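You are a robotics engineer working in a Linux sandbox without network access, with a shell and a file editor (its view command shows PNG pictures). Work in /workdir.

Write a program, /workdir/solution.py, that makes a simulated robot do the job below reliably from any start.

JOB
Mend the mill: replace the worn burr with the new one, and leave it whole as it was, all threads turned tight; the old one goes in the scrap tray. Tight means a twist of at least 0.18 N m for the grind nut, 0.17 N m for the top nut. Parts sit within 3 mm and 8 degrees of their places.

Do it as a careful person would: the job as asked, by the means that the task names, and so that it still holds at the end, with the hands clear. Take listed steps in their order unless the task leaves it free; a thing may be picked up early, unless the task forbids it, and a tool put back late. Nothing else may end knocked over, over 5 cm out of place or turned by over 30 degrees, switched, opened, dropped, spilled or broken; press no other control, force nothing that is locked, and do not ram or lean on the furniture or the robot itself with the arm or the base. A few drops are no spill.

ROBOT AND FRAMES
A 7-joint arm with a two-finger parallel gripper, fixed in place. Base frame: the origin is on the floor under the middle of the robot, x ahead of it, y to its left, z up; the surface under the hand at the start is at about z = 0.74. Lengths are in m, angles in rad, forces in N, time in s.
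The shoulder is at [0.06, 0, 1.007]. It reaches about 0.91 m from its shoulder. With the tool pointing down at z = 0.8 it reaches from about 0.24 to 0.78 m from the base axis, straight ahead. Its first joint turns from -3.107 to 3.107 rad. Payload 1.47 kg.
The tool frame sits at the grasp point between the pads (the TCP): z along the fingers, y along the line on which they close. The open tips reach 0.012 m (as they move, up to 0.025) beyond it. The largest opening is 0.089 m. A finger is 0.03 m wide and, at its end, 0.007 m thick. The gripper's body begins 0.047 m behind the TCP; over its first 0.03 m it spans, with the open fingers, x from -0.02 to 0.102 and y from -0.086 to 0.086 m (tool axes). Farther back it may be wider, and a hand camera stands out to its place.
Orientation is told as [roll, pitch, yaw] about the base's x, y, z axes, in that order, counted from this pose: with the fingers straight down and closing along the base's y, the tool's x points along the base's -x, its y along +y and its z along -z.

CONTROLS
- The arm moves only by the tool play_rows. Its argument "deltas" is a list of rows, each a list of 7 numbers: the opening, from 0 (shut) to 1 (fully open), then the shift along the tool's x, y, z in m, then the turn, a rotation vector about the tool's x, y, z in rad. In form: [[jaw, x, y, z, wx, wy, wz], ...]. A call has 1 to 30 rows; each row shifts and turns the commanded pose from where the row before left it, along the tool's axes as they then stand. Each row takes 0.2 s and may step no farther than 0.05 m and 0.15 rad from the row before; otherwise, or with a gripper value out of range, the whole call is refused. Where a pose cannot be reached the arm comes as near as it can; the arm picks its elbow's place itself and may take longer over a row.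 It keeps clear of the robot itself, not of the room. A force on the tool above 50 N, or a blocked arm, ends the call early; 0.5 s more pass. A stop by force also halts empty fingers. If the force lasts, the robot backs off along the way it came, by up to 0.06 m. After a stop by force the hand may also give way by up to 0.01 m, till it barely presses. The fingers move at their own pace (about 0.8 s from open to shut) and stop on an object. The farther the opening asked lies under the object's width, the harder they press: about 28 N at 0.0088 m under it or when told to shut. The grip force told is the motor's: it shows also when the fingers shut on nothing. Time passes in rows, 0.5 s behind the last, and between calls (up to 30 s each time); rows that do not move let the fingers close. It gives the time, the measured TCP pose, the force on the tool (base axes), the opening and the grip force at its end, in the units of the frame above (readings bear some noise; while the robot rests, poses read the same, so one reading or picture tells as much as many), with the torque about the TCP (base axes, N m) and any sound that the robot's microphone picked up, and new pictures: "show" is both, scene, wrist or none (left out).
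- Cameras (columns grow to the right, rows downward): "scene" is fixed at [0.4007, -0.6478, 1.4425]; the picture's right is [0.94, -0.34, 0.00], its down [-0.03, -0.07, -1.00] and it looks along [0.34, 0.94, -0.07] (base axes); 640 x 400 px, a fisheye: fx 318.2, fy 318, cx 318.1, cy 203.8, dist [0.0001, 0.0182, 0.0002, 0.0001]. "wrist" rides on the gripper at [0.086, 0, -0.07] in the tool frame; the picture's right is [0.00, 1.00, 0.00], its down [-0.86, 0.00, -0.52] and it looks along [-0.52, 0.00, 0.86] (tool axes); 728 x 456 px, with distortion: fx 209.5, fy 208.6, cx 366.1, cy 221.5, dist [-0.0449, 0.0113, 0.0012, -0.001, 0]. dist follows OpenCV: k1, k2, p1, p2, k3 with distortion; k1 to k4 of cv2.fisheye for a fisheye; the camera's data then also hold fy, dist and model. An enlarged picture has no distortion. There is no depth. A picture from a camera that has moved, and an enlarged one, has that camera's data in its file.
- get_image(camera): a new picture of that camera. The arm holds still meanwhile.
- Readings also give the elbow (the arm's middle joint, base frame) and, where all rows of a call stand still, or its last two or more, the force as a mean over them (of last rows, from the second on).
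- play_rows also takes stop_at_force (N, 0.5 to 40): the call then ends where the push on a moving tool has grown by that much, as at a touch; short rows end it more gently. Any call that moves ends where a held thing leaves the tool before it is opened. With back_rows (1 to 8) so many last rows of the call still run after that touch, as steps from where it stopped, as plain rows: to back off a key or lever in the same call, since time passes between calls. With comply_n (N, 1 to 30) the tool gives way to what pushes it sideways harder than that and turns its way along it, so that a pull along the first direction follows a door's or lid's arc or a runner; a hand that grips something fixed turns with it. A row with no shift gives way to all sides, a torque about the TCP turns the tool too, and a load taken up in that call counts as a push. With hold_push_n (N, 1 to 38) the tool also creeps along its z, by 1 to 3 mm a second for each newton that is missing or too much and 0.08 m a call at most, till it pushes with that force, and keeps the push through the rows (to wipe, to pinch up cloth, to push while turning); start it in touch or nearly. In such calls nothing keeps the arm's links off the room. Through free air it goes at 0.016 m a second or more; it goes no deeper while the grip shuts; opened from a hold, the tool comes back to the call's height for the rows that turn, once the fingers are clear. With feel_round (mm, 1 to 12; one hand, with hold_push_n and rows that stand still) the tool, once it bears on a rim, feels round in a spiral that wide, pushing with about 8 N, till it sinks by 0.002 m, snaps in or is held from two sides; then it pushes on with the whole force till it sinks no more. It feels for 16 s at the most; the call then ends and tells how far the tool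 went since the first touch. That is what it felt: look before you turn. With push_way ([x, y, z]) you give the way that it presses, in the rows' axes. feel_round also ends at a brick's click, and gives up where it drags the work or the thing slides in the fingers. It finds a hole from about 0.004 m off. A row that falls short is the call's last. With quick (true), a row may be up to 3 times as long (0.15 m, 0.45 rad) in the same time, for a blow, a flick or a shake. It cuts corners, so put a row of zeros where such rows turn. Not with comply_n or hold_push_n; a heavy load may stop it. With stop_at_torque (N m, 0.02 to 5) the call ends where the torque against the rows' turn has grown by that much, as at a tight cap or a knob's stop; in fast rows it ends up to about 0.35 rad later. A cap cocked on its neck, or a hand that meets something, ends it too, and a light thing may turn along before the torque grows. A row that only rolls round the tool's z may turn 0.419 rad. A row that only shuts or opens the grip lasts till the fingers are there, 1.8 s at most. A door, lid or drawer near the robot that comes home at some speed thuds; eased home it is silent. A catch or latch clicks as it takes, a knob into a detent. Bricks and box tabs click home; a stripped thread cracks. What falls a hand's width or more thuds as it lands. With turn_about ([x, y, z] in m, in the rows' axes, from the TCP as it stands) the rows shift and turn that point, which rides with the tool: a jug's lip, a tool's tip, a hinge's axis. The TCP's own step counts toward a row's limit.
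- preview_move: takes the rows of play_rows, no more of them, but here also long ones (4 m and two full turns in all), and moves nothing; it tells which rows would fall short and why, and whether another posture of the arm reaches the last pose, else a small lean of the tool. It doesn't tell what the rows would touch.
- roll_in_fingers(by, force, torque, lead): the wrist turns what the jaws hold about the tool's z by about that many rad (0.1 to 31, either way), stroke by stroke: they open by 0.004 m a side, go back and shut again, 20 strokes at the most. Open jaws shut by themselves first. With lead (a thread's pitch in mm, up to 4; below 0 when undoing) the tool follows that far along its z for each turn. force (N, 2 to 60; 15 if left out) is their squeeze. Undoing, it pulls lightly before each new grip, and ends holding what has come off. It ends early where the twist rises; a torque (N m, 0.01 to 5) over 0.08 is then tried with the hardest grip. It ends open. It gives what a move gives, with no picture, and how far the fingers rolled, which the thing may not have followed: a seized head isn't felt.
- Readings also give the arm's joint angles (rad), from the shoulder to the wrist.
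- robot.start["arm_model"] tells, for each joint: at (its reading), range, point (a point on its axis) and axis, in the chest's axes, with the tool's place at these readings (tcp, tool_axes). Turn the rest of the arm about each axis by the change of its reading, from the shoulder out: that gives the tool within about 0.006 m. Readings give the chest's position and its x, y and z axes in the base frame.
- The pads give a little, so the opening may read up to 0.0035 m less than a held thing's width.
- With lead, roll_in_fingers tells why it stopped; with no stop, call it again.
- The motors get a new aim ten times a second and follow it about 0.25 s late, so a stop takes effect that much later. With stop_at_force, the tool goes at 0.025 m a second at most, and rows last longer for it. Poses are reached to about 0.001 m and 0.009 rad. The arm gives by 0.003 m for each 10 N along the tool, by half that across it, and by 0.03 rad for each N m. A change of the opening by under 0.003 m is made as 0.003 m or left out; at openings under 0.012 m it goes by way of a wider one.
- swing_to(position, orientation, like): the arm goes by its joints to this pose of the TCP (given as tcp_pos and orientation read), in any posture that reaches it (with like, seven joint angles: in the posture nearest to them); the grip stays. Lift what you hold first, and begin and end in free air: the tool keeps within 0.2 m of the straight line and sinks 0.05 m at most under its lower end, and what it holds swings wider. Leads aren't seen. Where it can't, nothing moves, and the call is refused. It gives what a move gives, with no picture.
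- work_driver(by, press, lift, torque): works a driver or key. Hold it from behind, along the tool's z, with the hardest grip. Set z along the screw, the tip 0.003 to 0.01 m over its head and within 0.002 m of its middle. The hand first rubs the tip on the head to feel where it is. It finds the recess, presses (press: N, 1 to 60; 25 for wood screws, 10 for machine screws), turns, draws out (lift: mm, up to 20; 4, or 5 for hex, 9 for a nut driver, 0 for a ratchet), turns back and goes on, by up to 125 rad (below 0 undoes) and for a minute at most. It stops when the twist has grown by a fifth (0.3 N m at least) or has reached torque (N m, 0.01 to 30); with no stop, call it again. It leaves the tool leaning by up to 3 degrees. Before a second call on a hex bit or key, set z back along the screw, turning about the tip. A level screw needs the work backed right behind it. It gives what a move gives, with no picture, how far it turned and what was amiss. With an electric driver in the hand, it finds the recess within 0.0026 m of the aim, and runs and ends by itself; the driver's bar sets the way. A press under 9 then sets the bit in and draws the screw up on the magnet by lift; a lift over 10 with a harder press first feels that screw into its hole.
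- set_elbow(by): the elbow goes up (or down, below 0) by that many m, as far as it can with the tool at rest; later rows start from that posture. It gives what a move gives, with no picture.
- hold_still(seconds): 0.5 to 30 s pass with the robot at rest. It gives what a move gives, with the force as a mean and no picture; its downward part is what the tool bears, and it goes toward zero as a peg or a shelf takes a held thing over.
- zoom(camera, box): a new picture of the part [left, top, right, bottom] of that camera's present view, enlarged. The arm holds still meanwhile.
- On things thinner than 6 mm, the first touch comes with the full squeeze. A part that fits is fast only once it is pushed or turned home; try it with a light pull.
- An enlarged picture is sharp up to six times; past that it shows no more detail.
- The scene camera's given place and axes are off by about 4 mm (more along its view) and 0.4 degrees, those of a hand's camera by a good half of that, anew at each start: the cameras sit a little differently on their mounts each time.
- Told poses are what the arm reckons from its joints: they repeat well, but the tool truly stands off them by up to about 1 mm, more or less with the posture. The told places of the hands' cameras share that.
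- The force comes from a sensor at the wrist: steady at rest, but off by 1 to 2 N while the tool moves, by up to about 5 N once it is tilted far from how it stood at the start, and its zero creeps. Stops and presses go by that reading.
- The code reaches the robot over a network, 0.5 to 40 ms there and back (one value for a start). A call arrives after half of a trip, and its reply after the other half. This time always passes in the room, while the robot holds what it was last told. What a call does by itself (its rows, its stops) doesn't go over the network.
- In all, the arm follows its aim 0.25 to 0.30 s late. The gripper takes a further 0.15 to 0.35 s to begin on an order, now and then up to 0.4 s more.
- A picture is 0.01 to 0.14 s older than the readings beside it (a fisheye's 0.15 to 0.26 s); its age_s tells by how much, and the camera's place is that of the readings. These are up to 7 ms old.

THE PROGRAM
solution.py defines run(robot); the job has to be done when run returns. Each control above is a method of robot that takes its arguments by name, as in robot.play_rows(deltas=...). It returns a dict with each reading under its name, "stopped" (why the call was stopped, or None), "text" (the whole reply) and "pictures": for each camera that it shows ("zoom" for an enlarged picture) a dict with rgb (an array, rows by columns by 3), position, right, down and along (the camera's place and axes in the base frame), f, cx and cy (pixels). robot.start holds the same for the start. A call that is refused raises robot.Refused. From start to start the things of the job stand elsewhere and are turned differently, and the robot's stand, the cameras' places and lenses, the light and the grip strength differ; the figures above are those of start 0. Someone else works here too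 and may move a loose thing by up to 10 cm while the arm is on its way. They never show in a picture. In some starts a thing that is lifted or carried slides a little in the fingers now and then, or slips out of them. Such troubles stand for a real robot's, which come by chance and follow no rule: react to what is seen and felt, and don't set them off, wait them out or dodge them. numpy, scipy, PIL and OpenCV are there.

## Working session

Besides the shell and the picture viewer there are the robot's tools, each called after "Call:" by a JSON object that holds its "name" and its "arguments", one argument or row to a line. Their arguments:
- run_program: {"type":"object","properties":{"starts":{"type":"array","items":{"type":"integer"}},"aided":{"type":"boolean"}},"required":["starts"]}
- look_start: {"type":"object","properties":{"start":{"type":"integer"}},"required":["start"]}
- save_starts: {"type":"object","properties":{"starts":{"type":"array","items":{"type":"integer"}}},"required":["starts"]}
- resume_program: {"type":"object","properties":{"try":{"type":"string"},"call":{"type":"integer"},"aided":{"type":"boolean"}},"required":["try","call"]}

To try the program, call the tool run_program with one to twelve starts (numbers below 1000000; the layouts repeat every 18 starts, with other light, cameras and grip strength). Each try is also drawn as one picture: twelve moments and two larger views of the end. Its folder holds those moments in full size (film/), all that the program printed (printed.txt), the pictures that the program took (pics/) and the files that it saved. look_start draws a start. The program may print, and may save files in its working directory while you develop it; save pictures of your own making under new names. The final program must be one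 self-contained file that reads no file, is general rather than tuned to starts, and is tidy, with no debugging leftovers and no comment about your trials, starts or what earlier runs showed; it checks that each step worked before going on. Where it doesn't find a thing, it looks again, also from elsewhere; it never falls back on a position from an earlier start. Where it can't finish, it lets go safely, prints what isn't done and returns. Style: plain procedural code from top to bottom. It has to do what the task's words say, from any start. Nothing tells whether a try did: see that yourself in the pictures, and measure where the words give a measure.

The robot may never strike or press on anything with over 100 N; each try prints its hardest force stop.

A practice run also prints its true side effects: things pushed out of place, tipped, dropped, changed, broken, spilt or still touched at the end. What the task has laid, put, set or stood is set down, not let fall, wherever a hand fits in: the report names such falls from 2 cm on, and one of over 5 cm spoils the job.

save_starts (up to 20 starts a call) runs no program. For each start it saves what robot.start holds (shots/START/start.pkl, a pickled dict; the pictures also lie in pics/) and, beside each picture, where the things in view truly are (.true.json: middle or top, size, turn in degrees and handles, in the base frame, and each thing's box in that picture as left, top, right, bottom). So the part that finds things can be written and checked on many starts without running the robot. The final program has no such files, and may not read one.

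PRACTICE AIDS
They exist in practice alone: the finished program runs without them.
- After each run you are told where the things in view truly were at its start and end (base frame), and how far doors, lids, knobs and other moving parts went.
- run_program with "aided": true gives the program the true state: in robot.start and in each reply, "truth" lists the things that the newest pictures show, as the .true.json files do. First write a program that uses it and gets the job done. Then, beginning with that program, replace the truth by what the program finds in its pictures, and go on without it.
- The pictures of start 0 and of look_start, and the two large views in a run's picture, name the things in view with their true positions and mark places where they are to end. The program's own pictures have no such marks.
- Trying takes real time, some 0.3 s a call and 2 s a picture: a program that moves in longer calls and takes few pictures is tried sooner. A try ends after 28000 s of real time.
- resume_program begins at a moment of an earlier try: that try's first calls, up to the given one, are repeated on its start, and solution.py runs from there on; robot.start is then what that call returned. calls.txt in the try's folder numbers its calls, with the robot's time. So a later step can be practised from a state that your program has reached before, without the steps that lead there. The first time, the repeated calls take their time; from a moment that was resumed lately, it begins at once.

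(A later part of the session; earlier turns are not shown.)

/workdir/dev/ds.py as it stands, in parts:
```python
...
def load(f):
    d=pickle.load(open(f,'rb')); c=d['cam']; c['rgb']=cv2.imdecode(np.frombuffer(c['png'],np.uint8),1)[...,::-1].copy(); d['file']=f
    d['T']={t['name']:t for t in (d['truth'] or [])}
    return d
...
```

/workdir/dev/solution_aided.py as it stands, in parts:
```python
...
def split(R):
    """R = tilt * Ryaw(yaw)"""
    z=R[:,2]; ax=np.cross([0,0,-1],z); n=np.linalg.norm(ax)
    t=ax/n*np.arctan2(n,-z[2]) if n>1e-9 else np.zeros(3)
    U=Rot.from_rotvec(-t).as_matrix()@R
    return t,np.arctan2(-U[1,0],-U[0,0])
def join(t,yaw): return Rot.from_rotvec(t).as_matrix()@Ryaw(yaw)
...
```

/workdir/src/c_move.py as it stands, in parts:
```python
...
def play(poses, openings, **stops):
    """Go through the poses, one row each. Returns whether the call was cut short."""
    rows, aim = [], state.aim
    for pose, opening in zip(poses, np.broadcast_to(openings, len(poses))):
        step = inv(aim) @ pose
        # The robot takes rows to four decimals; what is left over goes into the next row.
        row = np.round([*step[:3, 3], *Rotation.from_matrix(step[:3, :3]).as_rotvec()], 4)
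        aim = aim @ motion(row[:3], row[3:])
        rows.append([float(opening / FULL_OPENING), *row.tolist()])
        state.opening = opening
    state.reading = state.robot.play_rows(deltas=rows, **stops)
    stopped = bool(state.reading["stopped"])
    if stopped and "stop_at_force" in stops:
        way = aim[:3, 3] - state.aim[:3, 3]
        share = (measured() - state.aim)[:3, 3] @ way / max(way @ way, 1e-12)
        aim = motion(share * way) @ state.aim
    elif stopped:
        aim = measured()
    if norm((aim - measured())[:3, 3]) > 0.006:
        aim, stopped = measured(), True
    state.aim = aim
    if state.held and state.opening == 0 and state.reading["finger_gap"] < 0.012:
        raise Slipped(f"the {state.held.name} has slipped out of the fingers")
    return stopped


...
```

View /workdir/runs/019_start0/film.png

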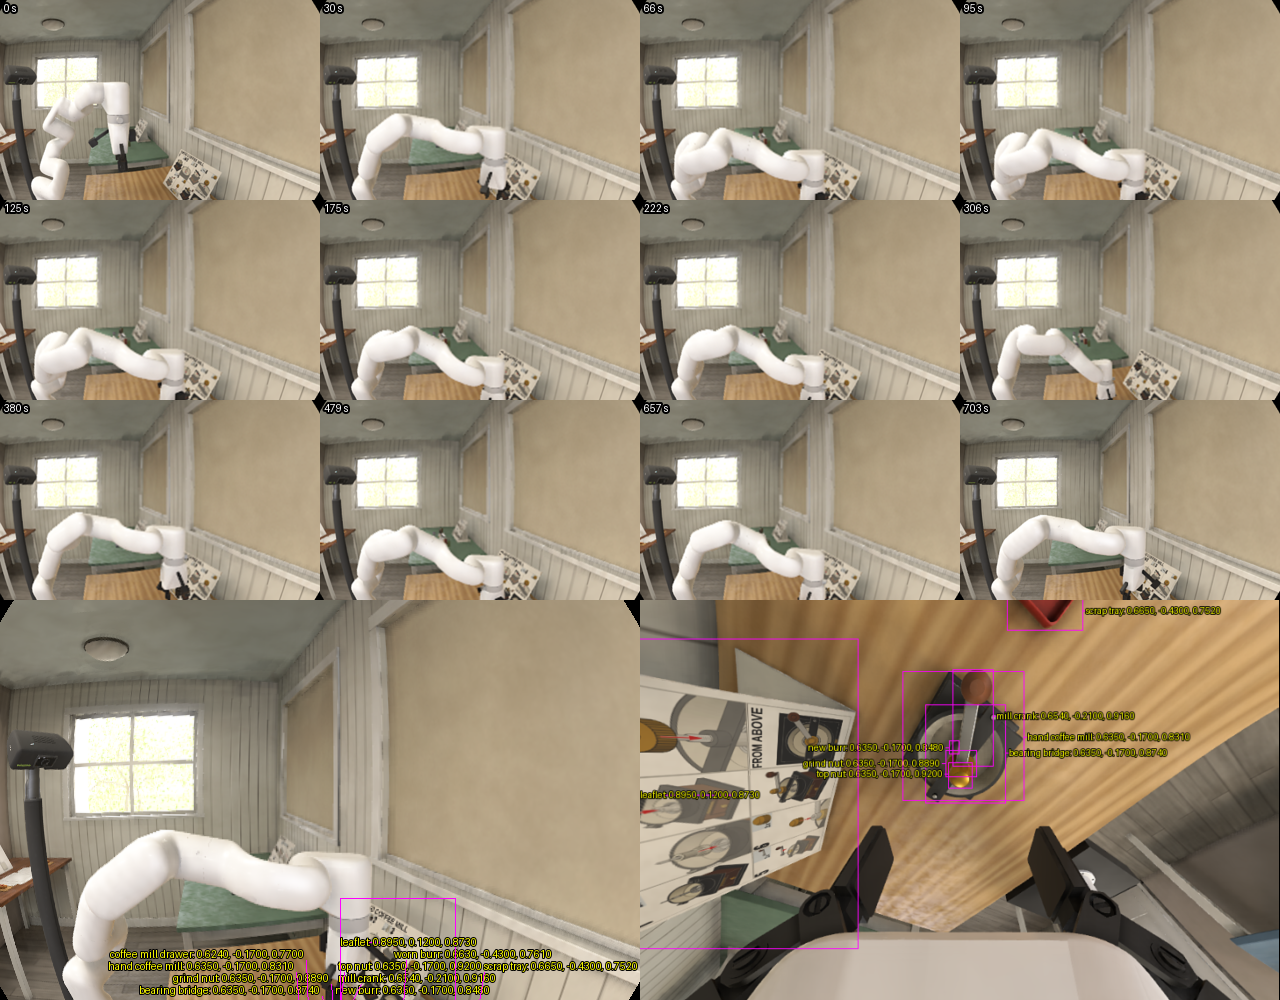

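```bash
cd /workdir; cat dev/ds.py; cat > dev/trace.py <<'E'
import sys,glob,pickle,numpy as np,os
d=sys.argv[1]; names=sys.argv[2].split(',')
lo=int(sys.argv[3]) if len(sys.argv)>3 else 0; hi=int(sys.argv[4]) if len(sys.argv)>4 else 9999
for f in sorted(glob.glob(d+'/v*.pkl')):
    n=int(os.path.basename(f)[1:4])
    if not lo<=n<=hi: continue
    r=pickle.load(open(f,'rb')); o=[]
    for t in r['truth'] or []:
        if any(k in t['name'] for k in names): o.append(f"{t['name'][:10]} {t.get('centre',t.get('top'))} y{t['yaw']} t{t.get('tilt')} z{t.get('foot_top_z')}")
    print(os.path.basename(f)[:-4],np.round(r['p'],4),' | '.join(o))
E
for s in 0 3; do python dev/trace.py runs/019_start$s crank 14 30 | cut -c1-150; python dev/trace.py runs/019_start$s crank 99 125 | cut -c1-150; done
```

```text
import pickle,glob,cv2,numpy as np,os
def load(f):
    d=pickle.load(open(f,'rb')); c=d['cam']; c['rgb']=cv2.imdecode(np.frombuffer(c['png'],np.uint8),1)[...,::-1].copy(); d['file']=f
    d['T']={t['name']:t for t in (d['truth'] or [])}
    return d
def files(tag,run='*',start='*'):
    return sorted(glob.glob(f'/workdir/runs/{run}_start{start}/v[0-9][0-9][0-9]_{tag}.pkl'))
def sheet(ims,out,cols,w=None,labels=None):
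    o=[]
    for k,im in enumerate(ims):
        im=np.ascontiguousarray(im[...,::-1] if im.ndim==3 else cv2.cvtColor(im,cv2.COLOR_GRAY2BGR))
        if w: im=cv2.resize(im,(w,int(im.shape[0]*w/im.shape[1])),interpolation=cv2.INTER_AREA)
        if labels: cv2.putText(im,labels[k],(3,12),0,0.45,(0,255,255),1)
        o.append(im)
    H=max(i.shape[0] for i in o);W=max(i.shape[1] for i in o); rows=(len(o)+cols-1)//cols
    s=np.zeros((rows*H,cols*W,3),np.uint8)
    for k,i in enumerate(o): s[k//cols*H:k//cols*H+i.shape[0],k%cols*W:k%cols*W+i.shape[1]]=i
    cv2.imwrite(out,s)
def lab(f): return f.split('/')[-2][4:]+' '+f.split('/')[-1][:-4]
v014_grip_on_shaft_topnut [ 0.6349 -0.1704  1.0303] mill crank [0.66, -0.206, 0.917] y-55.0 t0 z[0.899, 0.935]
v015_grip_on_shaft_topnut [ 0.6355 -0.1703  0.9673] mill crank [0.66, -0.206, 0.917] y-55.0 t0 z[0.899, 0.935]
v016_grip_on_shaft_topnut [ 0.6354 -0.1699  0.9371] mill crank [0.66, -0.206, 0.917] y-55.0 t0 z[0.899, 0.935]
v017_unscrew_topnut [ 0.6353 -0.1704  0.9378] mill crank [0.661, -0.206, 0.915] y-55.0 t2 z[0.896, 0.935]
v018_unscrew_topnut [ 0.6352 -0.17    0.9381] mill crank [0.66, -0.207, 0.915] y-55.0 t3 z[0.894, 0.935]
v019_unscrew_topnut [ 0.6352 -0.1698  0.9388] mill crank [0.66, -0.207, 0.914] y-56.0 t4 z[0.893, 0.936]
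v020_unscrew_topnut [ 0.6352 -0.1703  0.9397] mill crank [0.659, -0.208, 0.914] y-57.0 t5 z[0.891, 0.936]
v021_unscrew_topnut [ 0.6354 -0.1708  0.9402] mill crank [0.659, -0.208, 0.914] y-57.0 t5 z[0.891, 0.936]
v022_unscrew_topnut [ 0.6352 -0.1706  0.941 ] mill crank [0.659, -0.208, 0.914] y-58.0 t5 z[0.891, 0.936]
v023_unscrew_topnut [ 0.6352 -0.1707  0.942 ] mill crank [0.658, -0.208, 0.914] y-59.0 t5 z[0.891, 0.936]
v024_unscrew_topnut [ 0.6353 -0.1703  0.9418] mill crank [0.657, -0.209, 0.914] y-60.0 t5 z[0.891, 0.936]
v025_unscrew_topnut [ 0.6349 -0.1699  0.9427] mill crank [0.657, -0.209, 0.914] y-61.0 t5 z[0.891, 0.936]
v026_unscrew_topnut [ 0.6355 -0.1705  0.9431] mill crank [0.657, -0.209, 0.914] y-61.0 t5 z[0.891, 0.936]
v027_park_topnut [ 0.3959 -0.182   0.9656] mill crank [0.657, -0.209, 0.914] y-61.0 t5 z[0.891, 0.936]
v028_take_off_crank [ 0.6359 -0.1711  1.0304] mill crank [0.657, -0.209, 0.914] y-61.0 t5 z[0.891, 0.936]
v029_grip_on_shaft_crank [ 0.6361 -0.1708  1.0301] mill crank [0.657, -0.209, 0.914] y-61.0 t5 z[0.891, 0.936]
v030_grip_on_shaft_crank [ 0.6361 -0.1708  1.0301] mill crank [0.657, -0.209, 0.914] y-61.0 t5 z[0.891, 0.936]
v099_put_on_crank [ 0.6354 -0.1707  0.9661] mill crank [0.661, -0.207, 0.96] y-55.0 t1 z[0.94, 0.979]
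v100_put_on_crank [ 0.6354 -0.1707  0.9661] mill crank [0.661, -0.207, 0.96] y-55.0 t1 z[0.941, 0.979]
v101_put_on_crank [ 0.6341 -0.1682  0.9688] mill crank [0.66, -0.207, 0.914] y-56.0 t5 z[0.891, 0.936]
v102_search_topnut [ 0.3962 -0.1815  1.0299] mill crank [0.66, -0.207, 0.914] y-56.0 t5 z[0.891, 0.936]
v103_search_topnut [ 0.3962 -0.1815  1.0299] mill crank [0.66, -0.207, 0.914] y-56.0 t5 z[0.891, 0.936]
v104_search_topnut [ 0.3964 -0.182   0.8103] mill crank [0.66, -0.207, 0.914] y-56.0 t5 z[0.891, 0.936]
v105_search_topnut [ 0.3969 -0.1816  0.7662] mill crank [0.66, -0.207, 0.914] y-56.0 t5 z[0.891, 0.936]
v106_search_topnut [ 0.3967 -0.1815  0.766 ] mill crank [0.66, -0.207, 0.914] y-56.0 t5 z[0.891, 0.936]
v107_put_on_topnut [ 0.6355 -0.1691  0.9658] mill crank [0.66, -0.207, 0.914] y-56.0 t5 z[0.891, 0.936]
v108_put_on_topnut [ 0.6355 -0.1691  0.9658] mill crank [0.66, -0.207, 0.914] y-56.0 t5 z[0.891, 0.936]
v109_put_on_topnut [ 0.6362 -0.1695  0.9663] mill crank [0.66, -0.207, 0.914] y-56.0 t5 z[0.891, 0.936]
v110_put_on_topnut [ 0.6362 -0.1695  0.9663] mill crank [0.66, -0.207, 0.914] y-56.0 t5 z[0.891, 0.936]
v111_screw_on_topnut [ 0.6349 -0.1703  0.9422] mill crank [0.66, -0.207, 0.914] y-56.0 t5 z[0.891, 0.936]
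v112_screw_on_topnut [ 0.6349 -0.1703  0.9425] mill crank [0.66, -0.207, 0.914] y-56.0 t5 z[0.891, 0.936]
v113_screw_on_topnut [ 0.6352 -0.1701  0.9412] mill crank [0.66, -0.207, 0.914] y-56.0 t5 z[0.891, 0.936]
v114_screw_on_topnut [ 0.6357 -0.1694  0.94  ] mill crank [0.66, -0.207, 0.914] y-56.0 t5 z[0.891, 0.936]
v115_screw_on_topnut [ 0.6358 -0.1693  0.9401] mill crank [0.66, -0.207, 0.914] y-56.0 t5 z[0.891, 0.936]
v116_screw_on_topnut [ 0.6355 -0.1699  0.9395] mill crank [0.66, -0.207, 0.914] y-56.0 t5 z[0.891, 0.936]
v117_screw_on_topnut [ 0.6357 -0.1697  0.9387] mill crank [0.659, -0.208, 0.914] y-58.0 t4 z[0.892, 0.936]
v118_screw_on_topnut [ 0.6352 -0.1702  0.938 ] mill crank [0.657, -0.209, 0.915] y-61.0 t3 z[0.894, 0.935]
v119_screw_on_topnut [ 0.6353 -0.1699  0.9369] mill crank [0.656, -0.209, 0.916] y-61.0 t1 z[0.897, 0.935]
v120_tighten_topnut [ 0.6348 -0.1704  0.9821] mill crank [0.654, -0.21, 0.916] y-64.0 t0 z[0.898, 0.934]
v121_tighten_topnut [ 0.635  -0.1706  1.0299] mill crank [0.654, -0.21, 0.916] y-64.0 t0 z[0.898, 0.934]
v014_grip_on_shaft_topnut [0.6343 0.0298 1.0298] mill crank [0.66, -0.006, 0.917] y-55.0 t0 z[0.899, 0.935]
v015_grip_on_shaft_topnut [0.6346 0.0297 0.9678] mill crank [0.66, -0.006, 0.917] y-55.0 t0 z[0.899, 0.935]
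v016_grip_on_shaft_topnut [0.6348 0.0292 0.9367] mill crank [0.66, -0.006, 0.917] y-55.0 t0 z[0.899, 0.935]
v017_unscrew_topnut [0.6348 0.0306 0.9378] mill crank [0.661, -0.006, 0.915] y-55.0 t2 z[0.896, 0.935]
v018_unscrew_topnut [0.6346 0.0308 0.9384] mill crank [0.66, -0.007, 0.915] y-55.0 t3 z[0.894, 0.935]
v019_unscrew_topnut [0.6343 0.0308 0.9389] mill crank [0.66, -0.007, 0.914] y-56.0 t4 z[0.893, 0.936]
v020_unscrew_topnut [0.6348 0.0303 0.9395] mill crank [0.659, -0.008, 0.914] y-57.0 t5 z[0.891, 0.936]
v021_unscrew_topnut [0.6349 0.0302 0.9404] mill crank [0.659, -0.008, 0.914] y-58.0 t5 z[0.891, 0.936]
v022_unscrew_topnut [0.6348 0.0303 0.941 ] mill crank [0.659, -0.008, 0.914] y-58.0 t5 z[0.891, 0.936]
v023_unscrew_topnut [0.6348 0.0302 0.9419] mill crank [0.658, -0.009, 0.914] y-59.0 t5 z[0.891, 0.936]
v024_unscrew_topnut [0.6349 0.03   0.9427] mill crank [0.657, -0.009, 0.914] y-60.0 t5 z[0.891, 0.936]
v025_unscrew_topnut [0.6346 0.0307 0.9432] mill crank [0.657, -0.009, 0.914] y-61.0 t5 z[0.891, 0.936]
v026_unscrew_topnut [0.6344 0.0303 0.9438] mill crank [0.656, -0.009, 0.914] y-61.0 t5 z[0.891, 0.936]
v027_unscrew_topnut [0.6348 0.0299 0.9444] mill crank [0.656, -0.009, 0.914] y-62.0 t5 z[0.891, 0.936]
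v028_park_topnut [0.3945 0.0188 0.9668] mill crank [0.656, -0.01, 0.914] y-62.0 t5 z[0.891, 0.936]
v029_take_off_crank [0.6341 0.0296 1.0306] mill crank [0.656, -0.01, 0.914] y-62.0 t5 z[0.891, 0.936]
v030_grip_on_shaft_crank [0.6345 0.0303 1.0297] mill crank [0.656, -0.01, 0.914] y-62.0 t5 z[0.891, 0.936]
v099_search_crank [ 0.4644 -0.1421  0.7656] mill crank [0.486, -0.181, 0.758] y-61.0 t1 z[0.739, 0.776]
v100_put_on_crank [0.6354 0.029  0.9663] mill crank [0.661, -0.008, 0.96] y-56.0 t2 z[0.94, 0.98]
v101_put_on_crank [0.6354 0.029  0.9663] mill crank [0.661, -0.007, 0.96] y-56.0 t2 z[0.94, 0.98]
v102_put_on_crank [0.6338 0.0309 0.9686] mill crank [0.659, -0.008, 0.914] y-58.0 t5 z[0.891, 0.936]
v103_search_topnut [0.3943 0.0197 1.0301] mill crank [0.659, -0.008, 0.914] y-58.0 t5 z[0.891, 0.936]
v104_search_topnut [0.3943 0.0197 1.0301] mill crank [0.659, -0.008, 0.914] y-58.0 t5 z[0.891, 0.936]
v105_search_topnut [0.3944 0.0195 0.8108] mill crank [0.659, -0.008, 0.914] y-58.0 t5 z[0.891, 0.936]
v106_search_topnut [0.3946 0.0195 0.7658] mill crank [0.659, -0.008, 0.914] y-58.0 t5 z[0.891, 0.936]
v107_search_topnut [0.3945 0.0195 0.7659] mill crank [0.659, -0.008, 0.914] y-58.0 t5 z[0.891, 0.936]
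v108_put_on_topnut [0.634  0.0296 0.9648] mill crank [0.659, -0.008, 0.914] y-58.0 t5 z[0.891, 0.936]
v109_put_on_topnut [0.634  0.0296 0.9648] mill crank [0.659, -0.008, 0.914] y-58.0 t5 z[0.891, 0.936]
v110_screw_on_topnut [0.6353 0.03   0.9416] mill crank [0.659, -0.008, 0.914] y-58.0 t5 z[0.891, 0.936]
v111_screw_on_topnut [0.6347 0.0294 0.9416] mill crank [0.658, -0.008, 0.914] y-59.0 t5 z[0.891, 0.936]
v112_screw_on_topnut [0.6351 0.0302 0.9416] mill crank [0.658, -0.009, 0.914] y-59.0 t5 z[0.891, 0.936]
v113_screw_on_topnut [0.6353 0.0301 0.9403] mill crank [0.657, -0.009, 0.914] y-60.0 t5 z[0.891, 0.936]
v114_screw_on_topnut [0.6349 0.0298 0.9404] mill crank [0.657, -0.009, 0.914] y-60.0 t5 z[0.891, 0.936]
v115_screw_on_topnut [0.635  0.0295 0.9396] mill crank [0.657, -0.009, 0.914] y-61.0 t5 z[0.891, 0.936]
v116_screw_on_topnut [0.6352 0.0303 0.9392] mill crank [0.656, -0.009, 0.914] y-61.0 t4 z[0.892, 0.936]
v117_screw_on_topnut [0.635 0.03  0.938] mill crank [0.656, -0.01, 0.915] y-62.0 t3 z[0.894, 0.935]
v118_screw_on_topnut [0.635  0.0303 0.9375] mill crank [0.655, -0.009, 0.916] y-63.0 t1 z[0.897, 0.935]
v119_tighten_topnut [0.6351 0.0302 0.9822] mill crank [0.653, -0.01, 0.916] y-66.0 t0 z[0.898, 0.935]
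v120_tighten_topnut [0.635  0.0294 1.0293] mill crank [0.653, -0.01, 0.916] y-66.0 t0 z[0.898, 0.935]
```

```bash
cd /workdir; grep -n "screw_on_topnut\|tighten_topnut" runs/019_start0/moves.txt | cut -c1-230 | sed 's/play_rows//; s/q\[.*\]  *\[\]//' | tail -45; tail -22 runs/019_start1/log.txt | cut -c1-200
```

```text
318: 615.0 c430 screw_on_topnut  n12 {} p[0.6351, -0.1705, 0.942] o[0.0, 0.0, -1.377] F[0.9, 0.4, 0.5] T[-0.03, -0.01, 0.02] gap0.0245 
319: 617.7 c431 screw_on_topnut  n10 {'stop_at_torque': 0.12} p[0.6352, -0.1701, 0.9412] o[-0.002, -0.004, 0.799] F[1.0, 2.9, 0.4] T[-0.02, 0.0, 0.03] gap0.0245 
320: 619.2 c433 screw_on_topnut  n1 {} p[0.6349, -0.1707, 0.9413] o[-0.002, -0.004, 0.806] F[-0.2, 0.3, 0.5] T[-0.02, -0.02, 0.01] gap0.0356 
321: 619.9 c434 screw_on_topnut  n1 {} p[0.635, -0.1706, 0.9412] o[-0.002, -0.004, 0.806] F[-0.2, 0.3, 0.4] T[-0.03, -0.01, 0.01] gap0.0356 
322: 623.7 c435 screw_on_topnut  n12 {} p[0.6352, -0.1707, 0.9408] o[0.002, -0.004, -1.38] F[1.6, 0.5, 0.5] T[-0.06, 0.0, 0.03] gap0.0239 
323: 626.2 c436 screw_on_topnut  n10 {'stop_at_torque': 0.12} p[0.6357, -0.1694, 0.94] o[0.0, -0.004, 0.804] F[1.8, 2.6, 0.6] T[0.0, -0.05, 0.0] gap0.0239 
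324: 627.7 c438 screw_on_topnut  n1 {} p[0.6352, -0.1707, 0.9402] o[-0.002, 0.003, 0.799] F[-0.1, 0.5, 0.3] T[-0.06, 0.0, 0.02] gap0.0356 
325: 628.4 c439 screw_on_topnut  n1 {} p[0.6353, -0.1706, 0.9402] o[-0.002, 0.004, 0.801] F[-0.2, 0.5, 0.4] T[-0.05, -0.01, 0.01] gap0.0356 
326: 632.4 c440 screw_on_topnut  n12 {} p[0.6353, -0.1711, 0.9408] o[-0.005, -0.002, -1.382] F[1.2, 0.1, 0.4] T[-0.03, 0.02, 0.03] gap0.0245 
327: 634.9 c441 screw_on_topnut  n10 {'stop_at_torque': 0.12} p[0.6358, -0.1693, 0.9401] o[0.0, -0.002, 0.803] F[1.4, 1.7, 0.6] T[0.11, 0.04, 0.04] gap0.0245 
328: 636.4 c443 screw_on_topnut  n1 {} p[0.6353, -0.1708, 0.94] o[0.0, -0.002, 0.801] F[0.1, 0.4, 0.5] T[-0.04, 0.05, 0.0] gap0.0356 
329: 637.2 c444 screw_on_topnut  n1 {} p[0.6353, -0.1708, 0.94] o[0.0, -0.002, 0.801] F[0.0, 0.4, 0.5] T[-0.04, 0.03, 0.01] gap0.0356 
330: 641.1 c445 screw_on_topnut  n12 {} p[0.6354, -0.1706, 0.94] o[-0.004, -0.002, -1.379] F[0.7, 0.4, 0.5] T[-0.05, 0.05, 0.02] gap0.0248 
331: 644.1 c446 screw_on_topnut  n10 {'stop_at_torque': 0.12} p[0.6355, -0.1699, 0.9395] o[-0.002, -0.002, 0.805] F[1.4, 3.0, 0.4] T[0.05, -0.02, 0.0] gap0.0248 
332: 645.8 c448 screw_on_topnut  n1 {} p[0.635, -0.171, 0.9395] o[-0.001, -0.002, 0.8] F[0.0, 0.4, 0.6] T[-0.05, 0.02, 0.01] gap0.036 
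333: 646.6 c449 screw_on_topnut  n1 {} p[0.6351, -0.1708, 0.9395] o[-0.001, -0.002, 0.8] F[0.0, 0.5, 0.6] T[-0.05, 0.01, 0.0] gap0.036 
334: 650.5 c450 screw_on_topnut  n12 {} p[0.6352, -0.1708, 0.9397] o[0.003, -0.004, -1.379] F[2.2, 0.3, 0.3] T[-0.06, -0.02, 0.02] gap0.0248 
335: 655.5 c451 screw_on_topnut  n21 {'stop_at_torque': 0.12} p[0.6357, -0.1697, 0.9387] o[-0.002, -0.002, 0.801] F[1.6, 2.6, 0.4] T[0.13, -0.02, 0.03] gap0.0248 
336: 657.0 c453 screw_on_topnut  n1 {} p[0.6351, -0.1708, 0.9388] o[-0.002, 0.0, 0.799] F[0.1, 0.5, 0.4] T[-0.05, 0.05, 0.01] gap0.036 
337: 657.8 c454 screw_on_topnut  n1 {} p[0.6351, -0.1708, 0.9388] o[-0.002, 0.0, 0.801] F[0.0, 0.4, 0.5] T[-0.05, 0.03, 0.01] gap0.036 
338: 661.9 c455 screw_on_topnut  n12 {} p[0.635, -0.1706, 0.9384] o[0.002, -0.002, -1.379] F[1.0, 0.5, 0.6] T[-0.05, -0.01, 0.01] gap0.0248 
339: 666.7 c456 screw_on_topnut  n21 {'stop_at_torque': 0.12} p[0.6352, -0.1702, 0.938] o[0.003, -0.003, 0.799] F[1.0, 3.4, 0.6] T[-0.03, -0.01, 0.03] gap0.0248 
340: 668.2 c458 screw_on_topnut  n1 {} p[0.635, -0.1709, 0.9377] o[0.0, 0.002, 0.803] F[-0.1, 0.6, 0.5] T[-0.08, 0.0, 0.0] gap0.036 
341: 669.0 c459 screw_on_topnut  n1 {} p[0.635, -0.1707, 0.9377] o[0.002, 0.002, 0.804] F[0.0, 0.6, 0.5] T[-0.07, 0.02, 0.0] gap0.036 
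342: 672.7 c460 screw_on_topnut  n12 {} p[0.6353, -0.1704, 0.9376] o[-0.003, -0.002, -1.382] F[2.5, 0.6, 0.7] T[-0.09, -0.03, 0.03] gap0.0248 
343: 677.5 c461 screw_on_topnut  n21 {'stop_at_torque': 0.12} p[0.6353, -0.1699, 0.9369] o[-0.002, -0.003, 0.802] F[0.7, 3.1, 0.7] T[-0.07, -0.01, 0.04] gap0.0248 
344: 679.0 c463 screw_on_topnut  n1 {} p[0.6349, -0.1709, 0.937] o[-0.005, 0.004, 0.801] F[0.0, 0.7, 0.6] T[-0.07, 0.03, 0.01] gap0.0356 
345: 679.8 c464 screw_on_topnut  n1 {} p[0.6349, -0.1708, 0.937] o[-0.005, 0.003, 0.803] F[0.1, 0.6, 0.7] T[-0.06, 0.04, 0.01] gap0.0356 
346: 683.7 c465 screw_on_topnut  n12 {} p[0.6352, -0.1709, 0.9371] o[0.0, 0.0, -1.379] F[1.6, 0.2, 0.6] T[-0.07, -0.04, 0.01] gap0.0245 
347: 686.0 c466 screw_on_topnut  n21 {'stop_at_torque': 0.12} p[0.6344, -0.1705, 0.9369] o[-0.002, 0.002, -2.77] F[0.4, 0.7, 0.7] T[-0.03, 0.01, -0.06] gap0.0239 q[-0.243, 0.463, -0.059, 1.51, 0.031, 1.169, -0.679] stoppe
348: 687.2 c467 tighten_topnut  n1 {} p[0.6344, -0.1705, 0.9369] o[-0.002, 0.002, -2.768] F[0.0, 0.5, 0.7] T[-0.05, 0.02, 0.01] gap0.0356 
349: 687.9 c468 tighten_topnut  n1 {} p[0.6343, -0.1704, 0.9368] o[-0.002, 0.002, -2.768] F[-0.1, 0.6, 0.7] T[-0.06, 0.02, 0.01] gap0.0356 
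350: 690.3 c469 tighten_topnut  n4 {} p[0.635, -0.1707, 0.9368] o[0.0, 0.0, -1.824] F[-0.2, 0.5, 0.5] T[-0.05, -0.04, 0.02] gap0.0245 
351: 691.0 c470 tighten_topnut  n1 {} p[0.6349, -0.1707, 0.9368] o[0.0, 0.0, -1.921] F[-0.3, 0.6, 0.5] T[-0.05, 0.05, 0.14] gap0.0245 
352: 691.8 c471 tighten_topnut  n1 {} p[0.6349, -0.1707, 0.9368] o[0.0, 0.0, -2.023] F[-0.5, 0.5, 0.6] T[-0.08, 0.0, 0.18] gap0.0245 
353: 692.5 c472 tighten_topnut  n1 {} p[0.6348, -0.1706, 0.9368] o[0.0, 0.0, -2.119] F[1.1, 0.2, 0.8] T[0.0, 0.09, 0.16] gap0.0245 
354: 693.3 c473 tighten_topnut  n1 {} p[0.6348, -0.1706, 0.9367] o[0.0, 0.0, -2.215] F[0.8, -0.4, 0.7] T[0.01, 0.08, 0.21] gap0.0245 
355: 694.0 c474 tighten_topnut  n1 {} p[0.6347, -0.1706, 0.9367] o[0.0, 0.0, -2.318] F[-0.2, 0.8, 0.6] T[-0.03, 0.1, 0.24] gap0.0245 
356: 694.8 c475 tighten_topnut  n1 {} p[0.6347, -0.1705, 0.9367] o[0.0, 0.0, -2.418] F[-0.4, 0.5, 0.6] T[-0.13, -0.07, 0.23] gap0.0245 
357: 695.5 c476 tighten_topnut  n1 {} p[0.6347, -0.1705, 0.9367] o[0.0, 0.0, -2.517] F[-0.8, 0.6, 1.1] T[0.01, 0.06, 0.28] gap0.0245 
358: 696.7 c477 tighten_topnut  n1 {} p[0.6346, -0.1705, 0.9367] o[0.0, 0.0, -2.526] F[-0.1, 0.4, 0.6] T[-0.03, 0.02, 0.01] gap0.0389 
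359: 697.8 c478 tighten_topnut  n3 {} p[0.6348, -0.1704, 0.9821] o[0.0, 0.0, -2.526] F[-0.1, 0.6, 0.4] T[-0.07, 0.01, 0.0] gap0.0389 
360: 698.9 c480 tighten_topnut  n2 {} p[0.635, -0.1704, 1.0296] o[0.0, 0.0, -2.526] F[-0.1, 0.6, 0.3] T[-0.06, 0.01, 0.01] gap0.0389 
361: 701.9 c481 tighten_topnut  n12 {} p[0.6352, -0.1703, 1.0299] o[-0.003, 0.0, 2.18] F[0.1, 0.7, 0.5] T[-0.09, 0.03, 0.02] gap0.0887 
362: 702.9 c482 tighten_topnut swing_to n0 {} p[0.635, -0.1706, 1.0299] o[-0.001, 0.0, 2.182] F[0.1, 0.5, 0.6] T[-0.05, 0.03, 0.02] gap0.0887 
  File "solution.py", line 985, in g
    try: r=fn(*a,**k)
           ~~^^^^^^^^
  File "solution.py", line 845, in take_off
    if not lift_off(part):
           ~~~~~~~~^^^^^^
  File "solution.py", line 985, in g
    try: r=fn(*a,**k)
           ~~^^^^^^^^
  File "solution.py", line 810, in lift_off
    if not move(raised(state.aim, rise), step=0.005, stop_at_force=5):
           ~~~~^^^^^^^^^^^^^^^^^^^^^^^^^^^^^^^^^^^^^^^^^^^^^^^^^^^^^^
  File "solution.py", line 400, in move
    return any(play(poses[k:k + 30], opening, **stops) for k in range(0, count, 30))
  File "solution.py", line 400, in <genexpr>
    return any(play(poses[k:k + 30], opening, **stops) for k in range(0, count, 30))
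               ~~~~^^^^^^^^^^^^^^^^^^^^^^^^^^^^^^^^^^^
  File "solution.py", line 382, in play
    raise Slipped(f"the {state.held.name} has slipped out of the fingers")
<run_path>.Slipped: the bridge has slipped out of the fingers

 341.0 c231  END mill truth [0.635, 0.03] z0.74 y-90.0 t0 (v56) crank truth [0.4653, -0.1412] z0.739 y-62.0 t1 (v56) top nut truth [0.396, 0.02] z0.74 y-18.0 t0 (v56) grind nut truth [0.535, 0.29] z0.
```

```bash
cd /workdir; grep -v "sight .* nut\|measure_grip .* nut\|match pale\|measure_mill_yaw" runs/019_start1/log.txt | cut -c1-200 | sed -n '/take_off bridge/,/Traceback/p'; tail -12 runs/019_start1/moves.txt | cut -c1-300; echo; grep -v "measure_grip .* nut\|match pale\|measure_mill_yaw" runs/019_start2/log.txt | grep "^.\{13\} *>\|False\|None\|NOTE\|REF" | cut -c1-150 | grep -v comes_free
```

```text
 321.1 c216  > take_off bridge
 321.1 c216   > grip_on_shaft bridge,1.571
 326.4 c220    = measure_mill  -> 8.767e-05 <0.6353,0.0318,0.8650 y90.0 t0.0> sup [0.9] v52 truth [0.635, 0.03] z0.74 y-90.0 t0 (v52)
 326.4 c221    = sight bridge -> <0.6354,0.0323,0.8678 y90.0 t1.6> sup 0.61 v53 truth [0.635, 0.03] z0.865 y-90.0 t0 (v53)
 327.8 c223    = measure_mill  -> 7.114e-05 <0.6352,0.0318,0.8650 y90.0 t0.0> sup [0.82] v54 truth [0.635, 0.03] z0.74 y-90.0 t0 (v54)
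 333.6 c227      = sight bridge -> <0.6350,0.0321,0.8654 y90.0 t0.3> sup 0.60 v55 truth [0.635, 0.03] z0.865 y-90.0 t0 (v55)
 333.6 c227     = measure_grip bridge -> True grip <0.0006,0.0002,0.0251 y-0.0 t0.5>
 333.6 c227    = close_on bridge,<0.0000,0.0000,0.0255 y0.0 t0.0> -> True
 337.0 c228   ! lift_off Slipped('the bridge has slipped out of the fingers')
 337.0 c228  ! take_off Slipped('the bridge has slipped out of the fingers')
 337.0 c228  Traceback (most recent call last):
 319.9 c215 park_grindnut play_rows n1 {} p[0.5342, 0.2916, 0.7659] o[0.003, 0.005, -2.587] F[-0.3, -0.2, -0.3] T[0.04, -0.05, 0.01] gap0.0499 q[0.157, 0.614, 0.431, 1.873, -0.375, 0.728, 0.248]  []
 321.1 c216 park_grindnut play_rows n3 {} p[0.534, 0.2915, 0.8111] o[0.004, 0.007, -2.586] F[0.1, 0.0, -0.6] T[0.0, 0.02, -0.01] gap0.0499 q[0.131, 0.527, 0.468, 1.866, -0.321, 0.817, 0.211]  []
 322.9 c217 grip_on_shaft_bridge play_rows n6 {} p[0.5337, 0.2904, 1.03] o[0.003, 0.003, -2.587] F[0.2, 0.0, -1.1] T[0.01, 0.03, 0.0] gap0.0499 q[0.108, 0.3, 0.532, 1.524, -0.159, 1.358, 0.099]  []
 325.1 c218 grip_on_shaft_bridge play_rows n8 {} p[0.635, 0.0315, 1.0296] o[0.002, 0.003, -1.569] F[-0.4, -0.1, -0.4] T[0.02, -0.05, 0.0] gap0.0359 q[-0.307, 0.375, 0.461, 1.415, -0.164, 1.388, -1.417]  []
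 326.4 c219 grip_on_shaft_bridge swing_to n0 {} p[0.6347, 0.0314, 1.03] o[-0.004, -0.003, -1.571] F[0.1, -0.4, -0.3] T[0.07, 0.01, 0.01] gap0.0359 q[0.047, 0.349, 0.01, 1.407, -0.007, 1.389, -1.513]  []
 327.8 c222 grip_on_shaft_bridge play_rows n2 {} p[0.6352, 0.0313, 0.9616] o[-0.002, -0.003, -1.571] F[0.0, -0.3, -0.6] T[0.04, 0.0, 0.0] gap0.0359 q[0.042, 0.365, 0.017, 1.581, -0.01, 1.199, -1.51]  []
 328.6 c224 grip_on_shaft_bridge play_rows n1 {} p[0.6353, 0.0313, 0.9619] o[-0.002, -0.003, -1.571] F[0.1, -0.1, -0.6] T[0.03, 0.01, 0.0] gap0.0359 q[0.042, 0.363, 0.016, 1.581, -0.01, 1.197, -1.51]  []
 332.2 c225 grip_on_shaft_bridge play_rows n15 {'stop_at_force': 5} p[0.6351, 0.0317, 0.8907] o[-0.002, -0.003, -1.571] F[-0.1, -0.3, -0.3] T[0.06, -0.03, 0.01] gap0.0359 q[0.038, 0.426, 0.021, 1.702, -0.014, 1.018, -1.506]  []
 333.6 c226 grip_on_shaft_bridge play_rows n1 {} p[0.6349, 0.0316, 0.8905] o[-0.002, -0.003, -1.571] F[0.1, -0.4, -0.4] T[0.1, 0.0, 0.02] gap0.0218 q[0.038, 0.424, 0.021, 1.702, -0.014, 1.016, -1.506]  []
 337.0 c228 grip_on_shaft_bridge play_rows n14 {'stop_at_force': 5} p[0.6355, 0.0319, 0.9551] o[0.0, -0.004, -1.571] F[-0.4, -0.4, -0.9] T[0.07, -0.05, 0.0] gap0.0 q[0.035, 0.368, 0.026, 1.595, -0.014, 1.178, -1.508] stopped in row 14: the held thing left the tool; the command []
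 339.5 c229 grip_on_shaft_bridge hold_still n0 {} p[0.6355, 0.032, 0.955] o[-0.002, -0.004, -1.571] F[-0.2, -0.1, -0.6] T[0.02, -0.03, 0.0] gap0.0 q[0.035, 0.368, 0.026, 1.593, -0.014, 1.18, -1.508]  []
 341.0 c230 grip_on_shaft_bridge play_rows n2 {} p[0.6351, 0.0319, 1.0301] o[-0.002, -0.004, -1.571] F[-0.1, -0.3, -0.4] T[0.05, -0.02, 0.01] gap0.0889 q[0.033, 0.349, 0.031, 1.408, -0.014, 1.386, -1.508]  []

   0.0 c0    > find_mill 
   3.3 c3    > study_mill 
  21.4 c19   > search new burr
  26.7 c23   > take_off top nut
  26.7 c23    > grip_on_shaft top nut,-1.912
  37.5 c33    > unscrew top nut
 210.3 c137  > park top nut
 221.9 c145  > take_off crank
 227.4 c149   > grip_on_shaft crank,-1.123
 237.8 c160  > park crank
 247.7 c168  > take_off grind nut
 247.7 c168   > grip_on_shaft grind nut,-1.912
 258.7 c179   > unscrew grind nut
 410.9 c269  > park grind nut
 422.0 c277  > take_off bridge
 422.0 c277   > grip_on_shaft bridge,1.572
 438.0 c289  > park bridge
 448.6 c297  > take_off worn burr
 448.6 c297   > grip_on_shaft worn burr,1.571
 466.0 c309  > scrap worn burr
 466.0 c309   > search scrap tray
 482.9 c323  > refit new burr
 482.9 c323   > pick_up new burr
 482.9 c323    > search new burr
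 502.2 c338   > put_on new burr,1.571
 514.3 c347  > refit bridge
 514.3 c347   > pick_up bridge
 514.3 c347    > search bridge
 534.8 c363   > put_on bridge,1.571
 545.7 c372  > refit grind nut
 545.7 c372   > pick_up grind nut
 545.7 c372    > search grind nut
 565.0 c388   > put_on grind nut,2.187
 582.5 c402   > screw_on grind nut
 670.6 c448    > tighten grind nut
 678.6 c455  > refit crank,-2.535
 678.6 c455   > pick_up crank
 678.6 c455    > search crank
 698.4 c471   > put_on crank,-0.9641
 713.9 c488  > refit top nut
 713.9 c488   > pick_up top nut
 713.9 c488    > search top nut
 730.4 c504   > put_on top nut,2.189
 737.9 c510   > screw_on top nut
 828.0 c556    > tighten top nut
 849.1 c578  END mill truth [0.635, 0.08] z0.74 y-90.0 t0 (v135) crank truth [0.6347, 0.0795] z0.898 y-64.0 t0 (v135) top nut truth [0.635, 0.08] z0.9
```

```bash
cd /workdir; sed -n '/unscrew top nut/,/park top nut/p' runs/019_start2/log.txt | grep -v measure_grip | cut -c1-170 | tail -32; grep unscrew_topnut runs/019_start2/moves.txt | sed 's/play_rows//; s/q\[.*\]  *\[\]//' | tail -32 | head -16| cut -c1-200
```

```text
  37.5 c33    > unscrew top nut
  40.4 c35      = sight top nut -> <0.6362,0.0792,0.9117 y125.4 t0.5> sup 0.92 v17 truth [0.635, 0.08] z0.911 y141.0 t0 (v17)
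  49.4 c40      = sight top nut -> <0.6362,0.0793,0.9124 y125.2 t0.4> sup 0.94 v18 truth [0.635, 0.08] z0.912 y17.0 t0 (v18)
  58.6 c45      = sight top nut -> <0.6362,0.0792,0.9132 y125.0 t0.5> sup 0.90 v19 truth [0.635, 0.08] z0.913 y-108.0 t0 (v19)
  67.6 c50      = sight top nut -> <0.6361,0.0792,0.9136 y125.1 t0.5> sup 0.92 v20 truth [0.635, 0.08] z0.913 y127.0 t0 (v20)
  76.8 c55      = sight top nut -> <0.6362,0.0792,0.9143 y125.2 t0.6> sup 0.92 v21 truth [0.635, 0.08] z0.914 y0.0 t0 (v21)
  86.0 c60      = sight top nut -> <0.6364,0.0793,0.9149 y125.2 t0.4> sup 0.92 v22 truth [0.635, 0.08] z0.914 y-128.0 t0 (v22)
  95.0 c65      = sight top nut -> <0.6363,0.0792,0.9157 y125.2 t0.5> sup 0.92 v23 truth [0.635, 0.08] z0.915 y108.0 t0 (v23)
  97.4 c67     = comes_free  -> False F [-3.9, -2.1, 0.4]
 106.1 c72      = sight top nut -> <0.6363,0.0794,0.9163 y125.1 t0.5> sup 0.89 v24 truth [0.635, 0.08] z0.916 y-17.0 t0 (v24)
 108.6 c74     = comes_free  -> False F [-6.5, -2.5, 0.8]
 117.5 c79      = sight top nut -> <0.6363,0.0794,0.9170 y125.2 t0.5> sup 0.92 v25 truth [0.635, 0.08] z0.916 y-143.0 t0 (v25)
 119.9 c81     = comes_free  -> False F [-3.0, -2.4, 0.0]
 128.8 c86      = sight top nut -> <0.6367,0.0794,0.9177 y125.2 t0.8> sup 0.90 v26 truth [0.635, 0.08] z0.917 y92.0 t1 (v26)
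 131.4 c88     = comes_free  -> False F [-3.1, -1.7, 0.0]
 139.9 c93      = sight top nut -> <0.6366,0.0795,0.9172 y125.9 t0.6> sup 0.90 v27 truth [0.635, 0.08] z0.917 y-39.0 t1 (v27)
 142.3 c95     = comes_free  -> False F [-3.1, -1.5, 0.2]
 150.7 c100     = sight top nut -> <0.6368,0.0792,0.9175 y125.3 t0.3> sup 0.92 v28 truth [0.635, 0.08] z0.917 y-166.0 t1 (v28)
 153.2 c102    = comes_free  -> False F [-4.6, -1.9, 1.4]
 162.1 c107     = sight top nut -> <0.6366,0.0792,0.9177 y125.7 t0.4> sup 0.90 v29 truth [0.635, 0.08] z0.917 y77.0 t1 (v29)
 164.5 c109    = comes_free  -> False F [-3.8, -1.3, 1.2]
 173.6 c114     = sight top nut -> <0.6367,0.0792,0.9183 y125.6 t0.4> sup 0.90 v30 truth [0.635, 0.08] z0.918 y-41.0 t1 (v30)
 176.0 c116    = comes_free  -> False F [-4.9, -1.0, 2.1]
 185.0 c121     = sight top nut -> <0.6366,0.0796,0.9172 y125.7 t0.7> sup 0.90 v31 truth [0.636, 0.08] z0.916 y-162.0 t1 (v31)
 187.4 c123    = comes_free  -> False F [-3.4, -1.5, 0.2]
 195.9 c128     = sight top nut -> <0.6368,0.0796,0.9178 y125.7 t0.6> sup 0.90 v32 truth [0.635, 0.08] z0.917 y73.0 t1 (v32)
 198.3 c130    = comes_free  -> False F [-4.2, -1.3, 0.0]
 207.4 c135     = sight top nut -> <0.6365,0.0796,0.9178 y125.6 t0.5> sup 0.90 v33 truth [0.635, 0.08] z0.917 y-52.0 t1 (v33)
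 209.1 c136    = comes_free  -> True F [-2.4, -1.7, -0.7]
 210.3 c137   = lift_off top nut -> True
 210.3 c137  > park top nut
 152.4 c101 unscrew_topnut  n4 {} p[0.6367, 0.0796, 0.9452] o[0.0, 0.0, -0.955] F[-2.8, -0.8, -1.4] T[0.0, 0.05, 0.0] gap0.0247 
 153.2 c102 unscrew_topnut  n1 {} p[0.6368, 0.0797, 0.9452] o[-0.002, -0.002, -0.955] F[-4.6, -1.9, 1.4] T[-0.06, 0.08, 0.0] gap0.0247 
 154.8 c103 unscrew_topnut  n1 {} p[0.6368, 0.0797, 0.9453] o[-0.002, -0.002, -0.955] F[-0.1, 0.0, 0.0] T[0.01, -0.02, 0.0] gap0.0356 
 155.6 c104 unscrew_topnut  n1 {} p[0.6377, 0.0798, 0.9431] o[-0.002, -0.002, -0.955] F[-0.4, 0.2, 0.3] T[-0.01, -0.06, 0.01] gap0.0356 
 159.5 c105 unscrew_topnut  n12 {} p[0.6366, 0.0806, 0.9433] o[0.006, -0.002, 1.23] F[-2.9, 0.6, 0.7] T[0.02, 0.05, 0.0] gap0.0244 
 162.1 c106 unscrew_topnut  n10 {} p[0.6365, 0.0793, 0.9438] o[0.0, 0.0, -0.948] F[-2.4, -1.3, 0.1] T[-0.01, 0.01, 0.01] gap0.0244 
 163.8 c108 unscrew_topnut  n4 {} p[0.6369, 0.0797, 0.9458] o[0.0, 0.0, -0.948] F[-2.4, -1.6, -1.2] T[-0.05, 0.03, 0.01] gap0.0244 
 164.5 c109 unscrew_topnut  n1 {} p[0.6371, 0.0795, 0.9455] o[0.0, 0.0, -0.948] F[-3.8, -1.3, 1.2] T[-0.04, 0.09, 0.0] gap0.0244 
 166.1 c110 unscrew_topnut  n1 {} p[0.637, 0.0794, 0.9455] o[0.004, 0.0, -0.948] F[0.0, 0.0, 0.1] T[0.01, 0.0, 0.01] gap0.0356 
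 166.9 c111 unscrew_topnut  n1 {} p[0.6377, 0.0807, 0.9434] o[0.004, 0.0, -0.948] F[-0.3, 0.1, 0.3] T[0.0, -0.04, 0.01] gap0.0356 
 170.9 c112 unscrew_topnut  n12 {} p[0.6365, 0.0805, 0.9429] o[0.003, 0.0, 1.232] F[-3.1, 0.1, 0.6] T[0.05, 0.06, 0.0] gap0.0244 
 173.6 c113 unscrew_topnut  n10 {} p[0.6365, 0.0795, 0.9441] o[-0.002, -0.002, -0.949] F[-2.8, -1.7, 0.4] T[-0.03, 0.06, 0.01] gap0.0244 
 175.3 c115 unscrew_topnut  n4 {} p[0.6369, 0.0796, 0.9462] o[-0.002, 0.0, -0.948] F[-2.9, -0.5, -1.1] T[-0.02, 0.04, 0.01] gap0.0244 
 176.0 c116 unscrew_topnut  n1 {} p[0.6369, 0.0797, 0.9456] o[-0.003, -0.002, -0.948] F[-4.9, -1.0, 2.1] T[-0.02, 0.11, 0.0] gap0.0244 
 177.6 c117 unscrew_topnut  n1 {} p[0.6369, 0.0797, 0.9455] o[-0.003, -0.002, -0.946] F[-0.2, 0.1, 0.1] T[-0.01, -0.02, 0.0] gap0.0356 
 178.4 c118 unscrew_topnut  n1 {} p[0.638, 0.0796, 0.9443] o[-0.003, 0.0, -0.946] F[-0.4, 0.1, 0.4] T[-0.01, -0.06, 0.0] gap0.0356 
```

```bash
cd /workdir; sed -n '/put_on grind nut/,/screw_on grind/p' runs/019_start2/log.txt | cut -c1-170;  grep -h "put_on_" runs/019_start[023]/moves.txt | grep stop_at | sed 's/play_rows//; s/q\[[^]]*\]//; s/o\[[^]]*\]//' | cut -c1-190
```

```text
 565.0 c388   > put_on grind nut,2.187
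 569.3 c391    = measure_mill  -> 0.001394 <0.6378,0.0797,0.8650 y90.0 t0.0> sup [0.72] v94 truth [0.635, 0.08] z0.74 y-90.0 t0 (v94)
 569.3 c392     = sight grind nut -> <0.6371,0.0787,0.9402 y125.3 t0.2> sup 0.89 v95 truth [0.635, 0.079] z0.939 y-174.0 t0 (v95)
 569.3 c392    = measure_grip grind nut -> True grip <-0.0002,0.0001,0.0244 y0.0 t0.1>
 576.7 c396    = lift_off grind nut -> True
 578.2 c399    = measure_mill  -> 0.0011 <0.6367,0.0798,0.8650 y90.0 t0.0> sup [0.72] v96 truth [0.635, 0.08] z0.74 y-90.0 t0 (v96)
 578.2 c400     = sight grind nut -> <0.6373,0.0800,0.9399 y125.2 t0.1> sup 0.91 v97 truth [0.636, 0.081] z0.939 y-174.0 t0 (v97)
 578.2 c400    = measure_grip grind nut -> True grip <0.0003,0.0002,0.0248 y0.0 t0.3>
 582.5 c402   > screw_on grind nut
 375.9 c260 put_on_newburr  n21 {'stop_at_force': 4} p[0.6353, -0.1695, 0.8803]  F[-0.2, 0.3, 0.7] T[-0.05, 0.01, 0.01] gap0.0209  stopped in row 21: the force on the tool changed by as much
 408.9 c285 put_on_bridge  n14 {'stop_at_force': 4} p[0.635, -0.1697, 0.8906]  F[0.2, 0.3, 0.4] T[-0.11, 0.02, 0.03] gap0.022  stopped in row 14: the force on the tool changed by as much  []
 437.2 c310 put_on_grindnut  n13 {'stop_at_force': 4} p[0.6354, -0.1712, 0.9175]  F[-0.4, 0.4, 0.6] T[-0.02, 0.01, 0.02] gap0.036  stopped in row 13: the force on the tool changed by as much
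 559.2 c386 put_on_crank  n7 {'stop_at_force': 4} p[0.6346, -0.1692, 0.9348]  F[0.1, 0.2, -0.7] T[0.02, 0.03, 0.01] gap0.022  stopped in row 6: the force on the tool changed by as much a []
 560.8 c387 put_on_crank  n3 {'stop_at_force': 4} p[0.6348, -0.1695, 0.9246]  F[-0.3, 0.7, 0.3] T[0.03, 0.03, 0.01] gap0.022  stopped in row 3: the force on the tool changed by as much a []
 586.4 c412 put_on_topnut  n5 {'stop_at_force': 4} p[0.6363, -0.1696, 0.9475]  F[-0.9, 0.4, 0.1] T[-0.03, 0.06, 0.01] gap0.0248  stopped in row 5: the force on the tool changed by as much a 
 587.5 c413 put_on_topnut  n3 {'stop_at_force': 4} p[0.6362, -0.1696, 0.9474]  F[-0.8, 0.3, 0.2] T[-0.02, 0.05, 0.01] gap0.0248  stopped in row 3: the force on the tool changed by as much a 
 588.7 c414 put_on_topnut  n3 {'stop_at_force': 5} p[0.6363, -0.1695, 0.9606]  F[-0.2, 0.4, -0.4] T[-0.03, -0.01, 0.0] gap0.0248   []
 592.8 c420 put_on_topnut  n5 {'stop_at_force': 4} p[0.6353, -0.1699, 0.9427]  F[0.1, 0.7, 1.0] T[-0.03, 0.04, 0.02] gap0.0248  stopped in row 5: the force on the tool changed by as much a [
 511.9 c344 put_on_newburr  n20 {'stop_at_force': 4} p[0.636, 0.0809, 0.8808]  F[0.4, -1.4, 1.3] T[0.0, 0.0, 0.0] gap0.0208  stopped in row 20: the force on the tool changed by as much  []
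 543.4 c369 put_on_bridge  n14 {'stop_at_force': 4} p[0.6366, 0.0781, 0.8916]  F[-0.8, -0.1, 0.6] T[0.09, 0.02, 0.01] gap0.0221  stopped in row 14: the force on the tool changed by as much  
 573.4 c394 put_on_grindnut  n13 {'stop_at_force': 4} p[0.6374, 0.0796, 0.923]  F[-0.6, -0.1, 0.4] T[-0.01, 0.06, 0.0] gap0.0359  stopped in row 11: the force on the tool changed by as much 
 574.5 c395 put_on_grindnut  n4 {'stop_at_force': 4} p[0.6371, 0.0795, 0.9227]  F[0.2, 0.0, -0.2] T[0.01, 0.04, 0.0] gap0.0359  stopped in row 3: the force on the tool changed by as much a [
 576.7 c396 put_on_grindnut  n8 {'stop_at_force': 5} p[0.6375, 0.0797, 0.9586]  F[0.1, 0.2, -0.6] T[-0.02, 0.03, 0.0] gap0.0359   []
 582.5 c402 put_on_grindnut  n13 {'stop_at_force': 4} p[0.6367, 0.0792, 0.9172]  F[-0.2, -0.4, 1.2] T[0.02, 0.06, 0.0] gap0.0359  stopped in row 13: the force on the tool changed by as much 
 704.3 c477 put_on_crank  n7 {'stop_at_force': 4} p[0.6368, 0.0798, 0.9458]  F[0.5, 0.0, -0.3] T[0.06, 0.12, 0.0] gap0.0221  stopped in row 3: the force on the tool changed by as much a []
 705.3 c478 put_on_crank  n6 {'stop_at_force': 4} p[0.6368, 0.0801, 0.9455]  F[0.3, -0.1, -0.5] T[0.07, 0.08, 0.01] gap0.0221  stopped in row 2: the force on the tool changed by as much a []
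 706.5 c479 put_on_crank  n3 {'stop_at_force': 5} p[0.6376, 0.0793, 0.9607]  F[0.4, 0.0, -0.3] T[0.05, 0.09, 0.0] gap0.0221   []
 711.5 c485 put_on_crank  n7 {'stop_at_force': 4} p[0.6359, 0.0803, 0.9241]  F[0.5, 0.1, 0.8] T[0.06, 0.1, 0.0] gap0.0221  stopped in row 7: the force on the tool changed by as much a []
 737.9 c510 put_on_topnut  n5 {'stop_at_force': 4} p[0.6361, 0.0803, 0.9423]  F[0.0, -0.2, 1.0] T[0.01, 0.06, 0.01] gap0.0247  stopped in row 5: the force on the tool changed by as much a []
 380.7 c270 put_on_newburr  n21 {'stop_at_force': 4} p[0.6349, 0.0297, 0.8799]  F[-0.7, 0.1, 1.3] T[-0.03, -0.11, -0.01] gap0.0208  stopped in row 21: the force on the tool changed by as muc
 411.8 c295 put_on_bridge  n14 {'stop_at_force': 4} p[0.6354, 0.0295, 0.8905]  F[-0.5, -0.3, 1.1] T[0.08, -0.03, 0.02] gap0.022  stopped in row 14: the force on the tool changed by as much  
 440.5 c320 put_on_grindnut  n13 {'stop_at_force': 4} p[0.6355, 0.0292, 0.9175]  F[-0.2, -0.3, 1.0] T[0.03, -0.04, 0.01] gap0.0355  stopped in row 13: the force on the tool changed by as muc
 562.5 c395 put_on_crank  n7 {'stop_at_force': 4} p[0.6346, 0.0308, 0.9241]  F[0.0, 0.2, 1.3] T[0.07, -0.01, 0.02] gap0.022  stopped in row 7: the force on the tool changed by as much a []
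 588.6 c420 put_on_topnut  n5 {'stop_at_force': 4} p[0.6349, 0.0298, 0.9424]  F[0.1, -0.1, 1.5] T[0.06, 0.01, 0.04] gap0.0248  stopped in row 5: the force on the tool changed by as much a []
```

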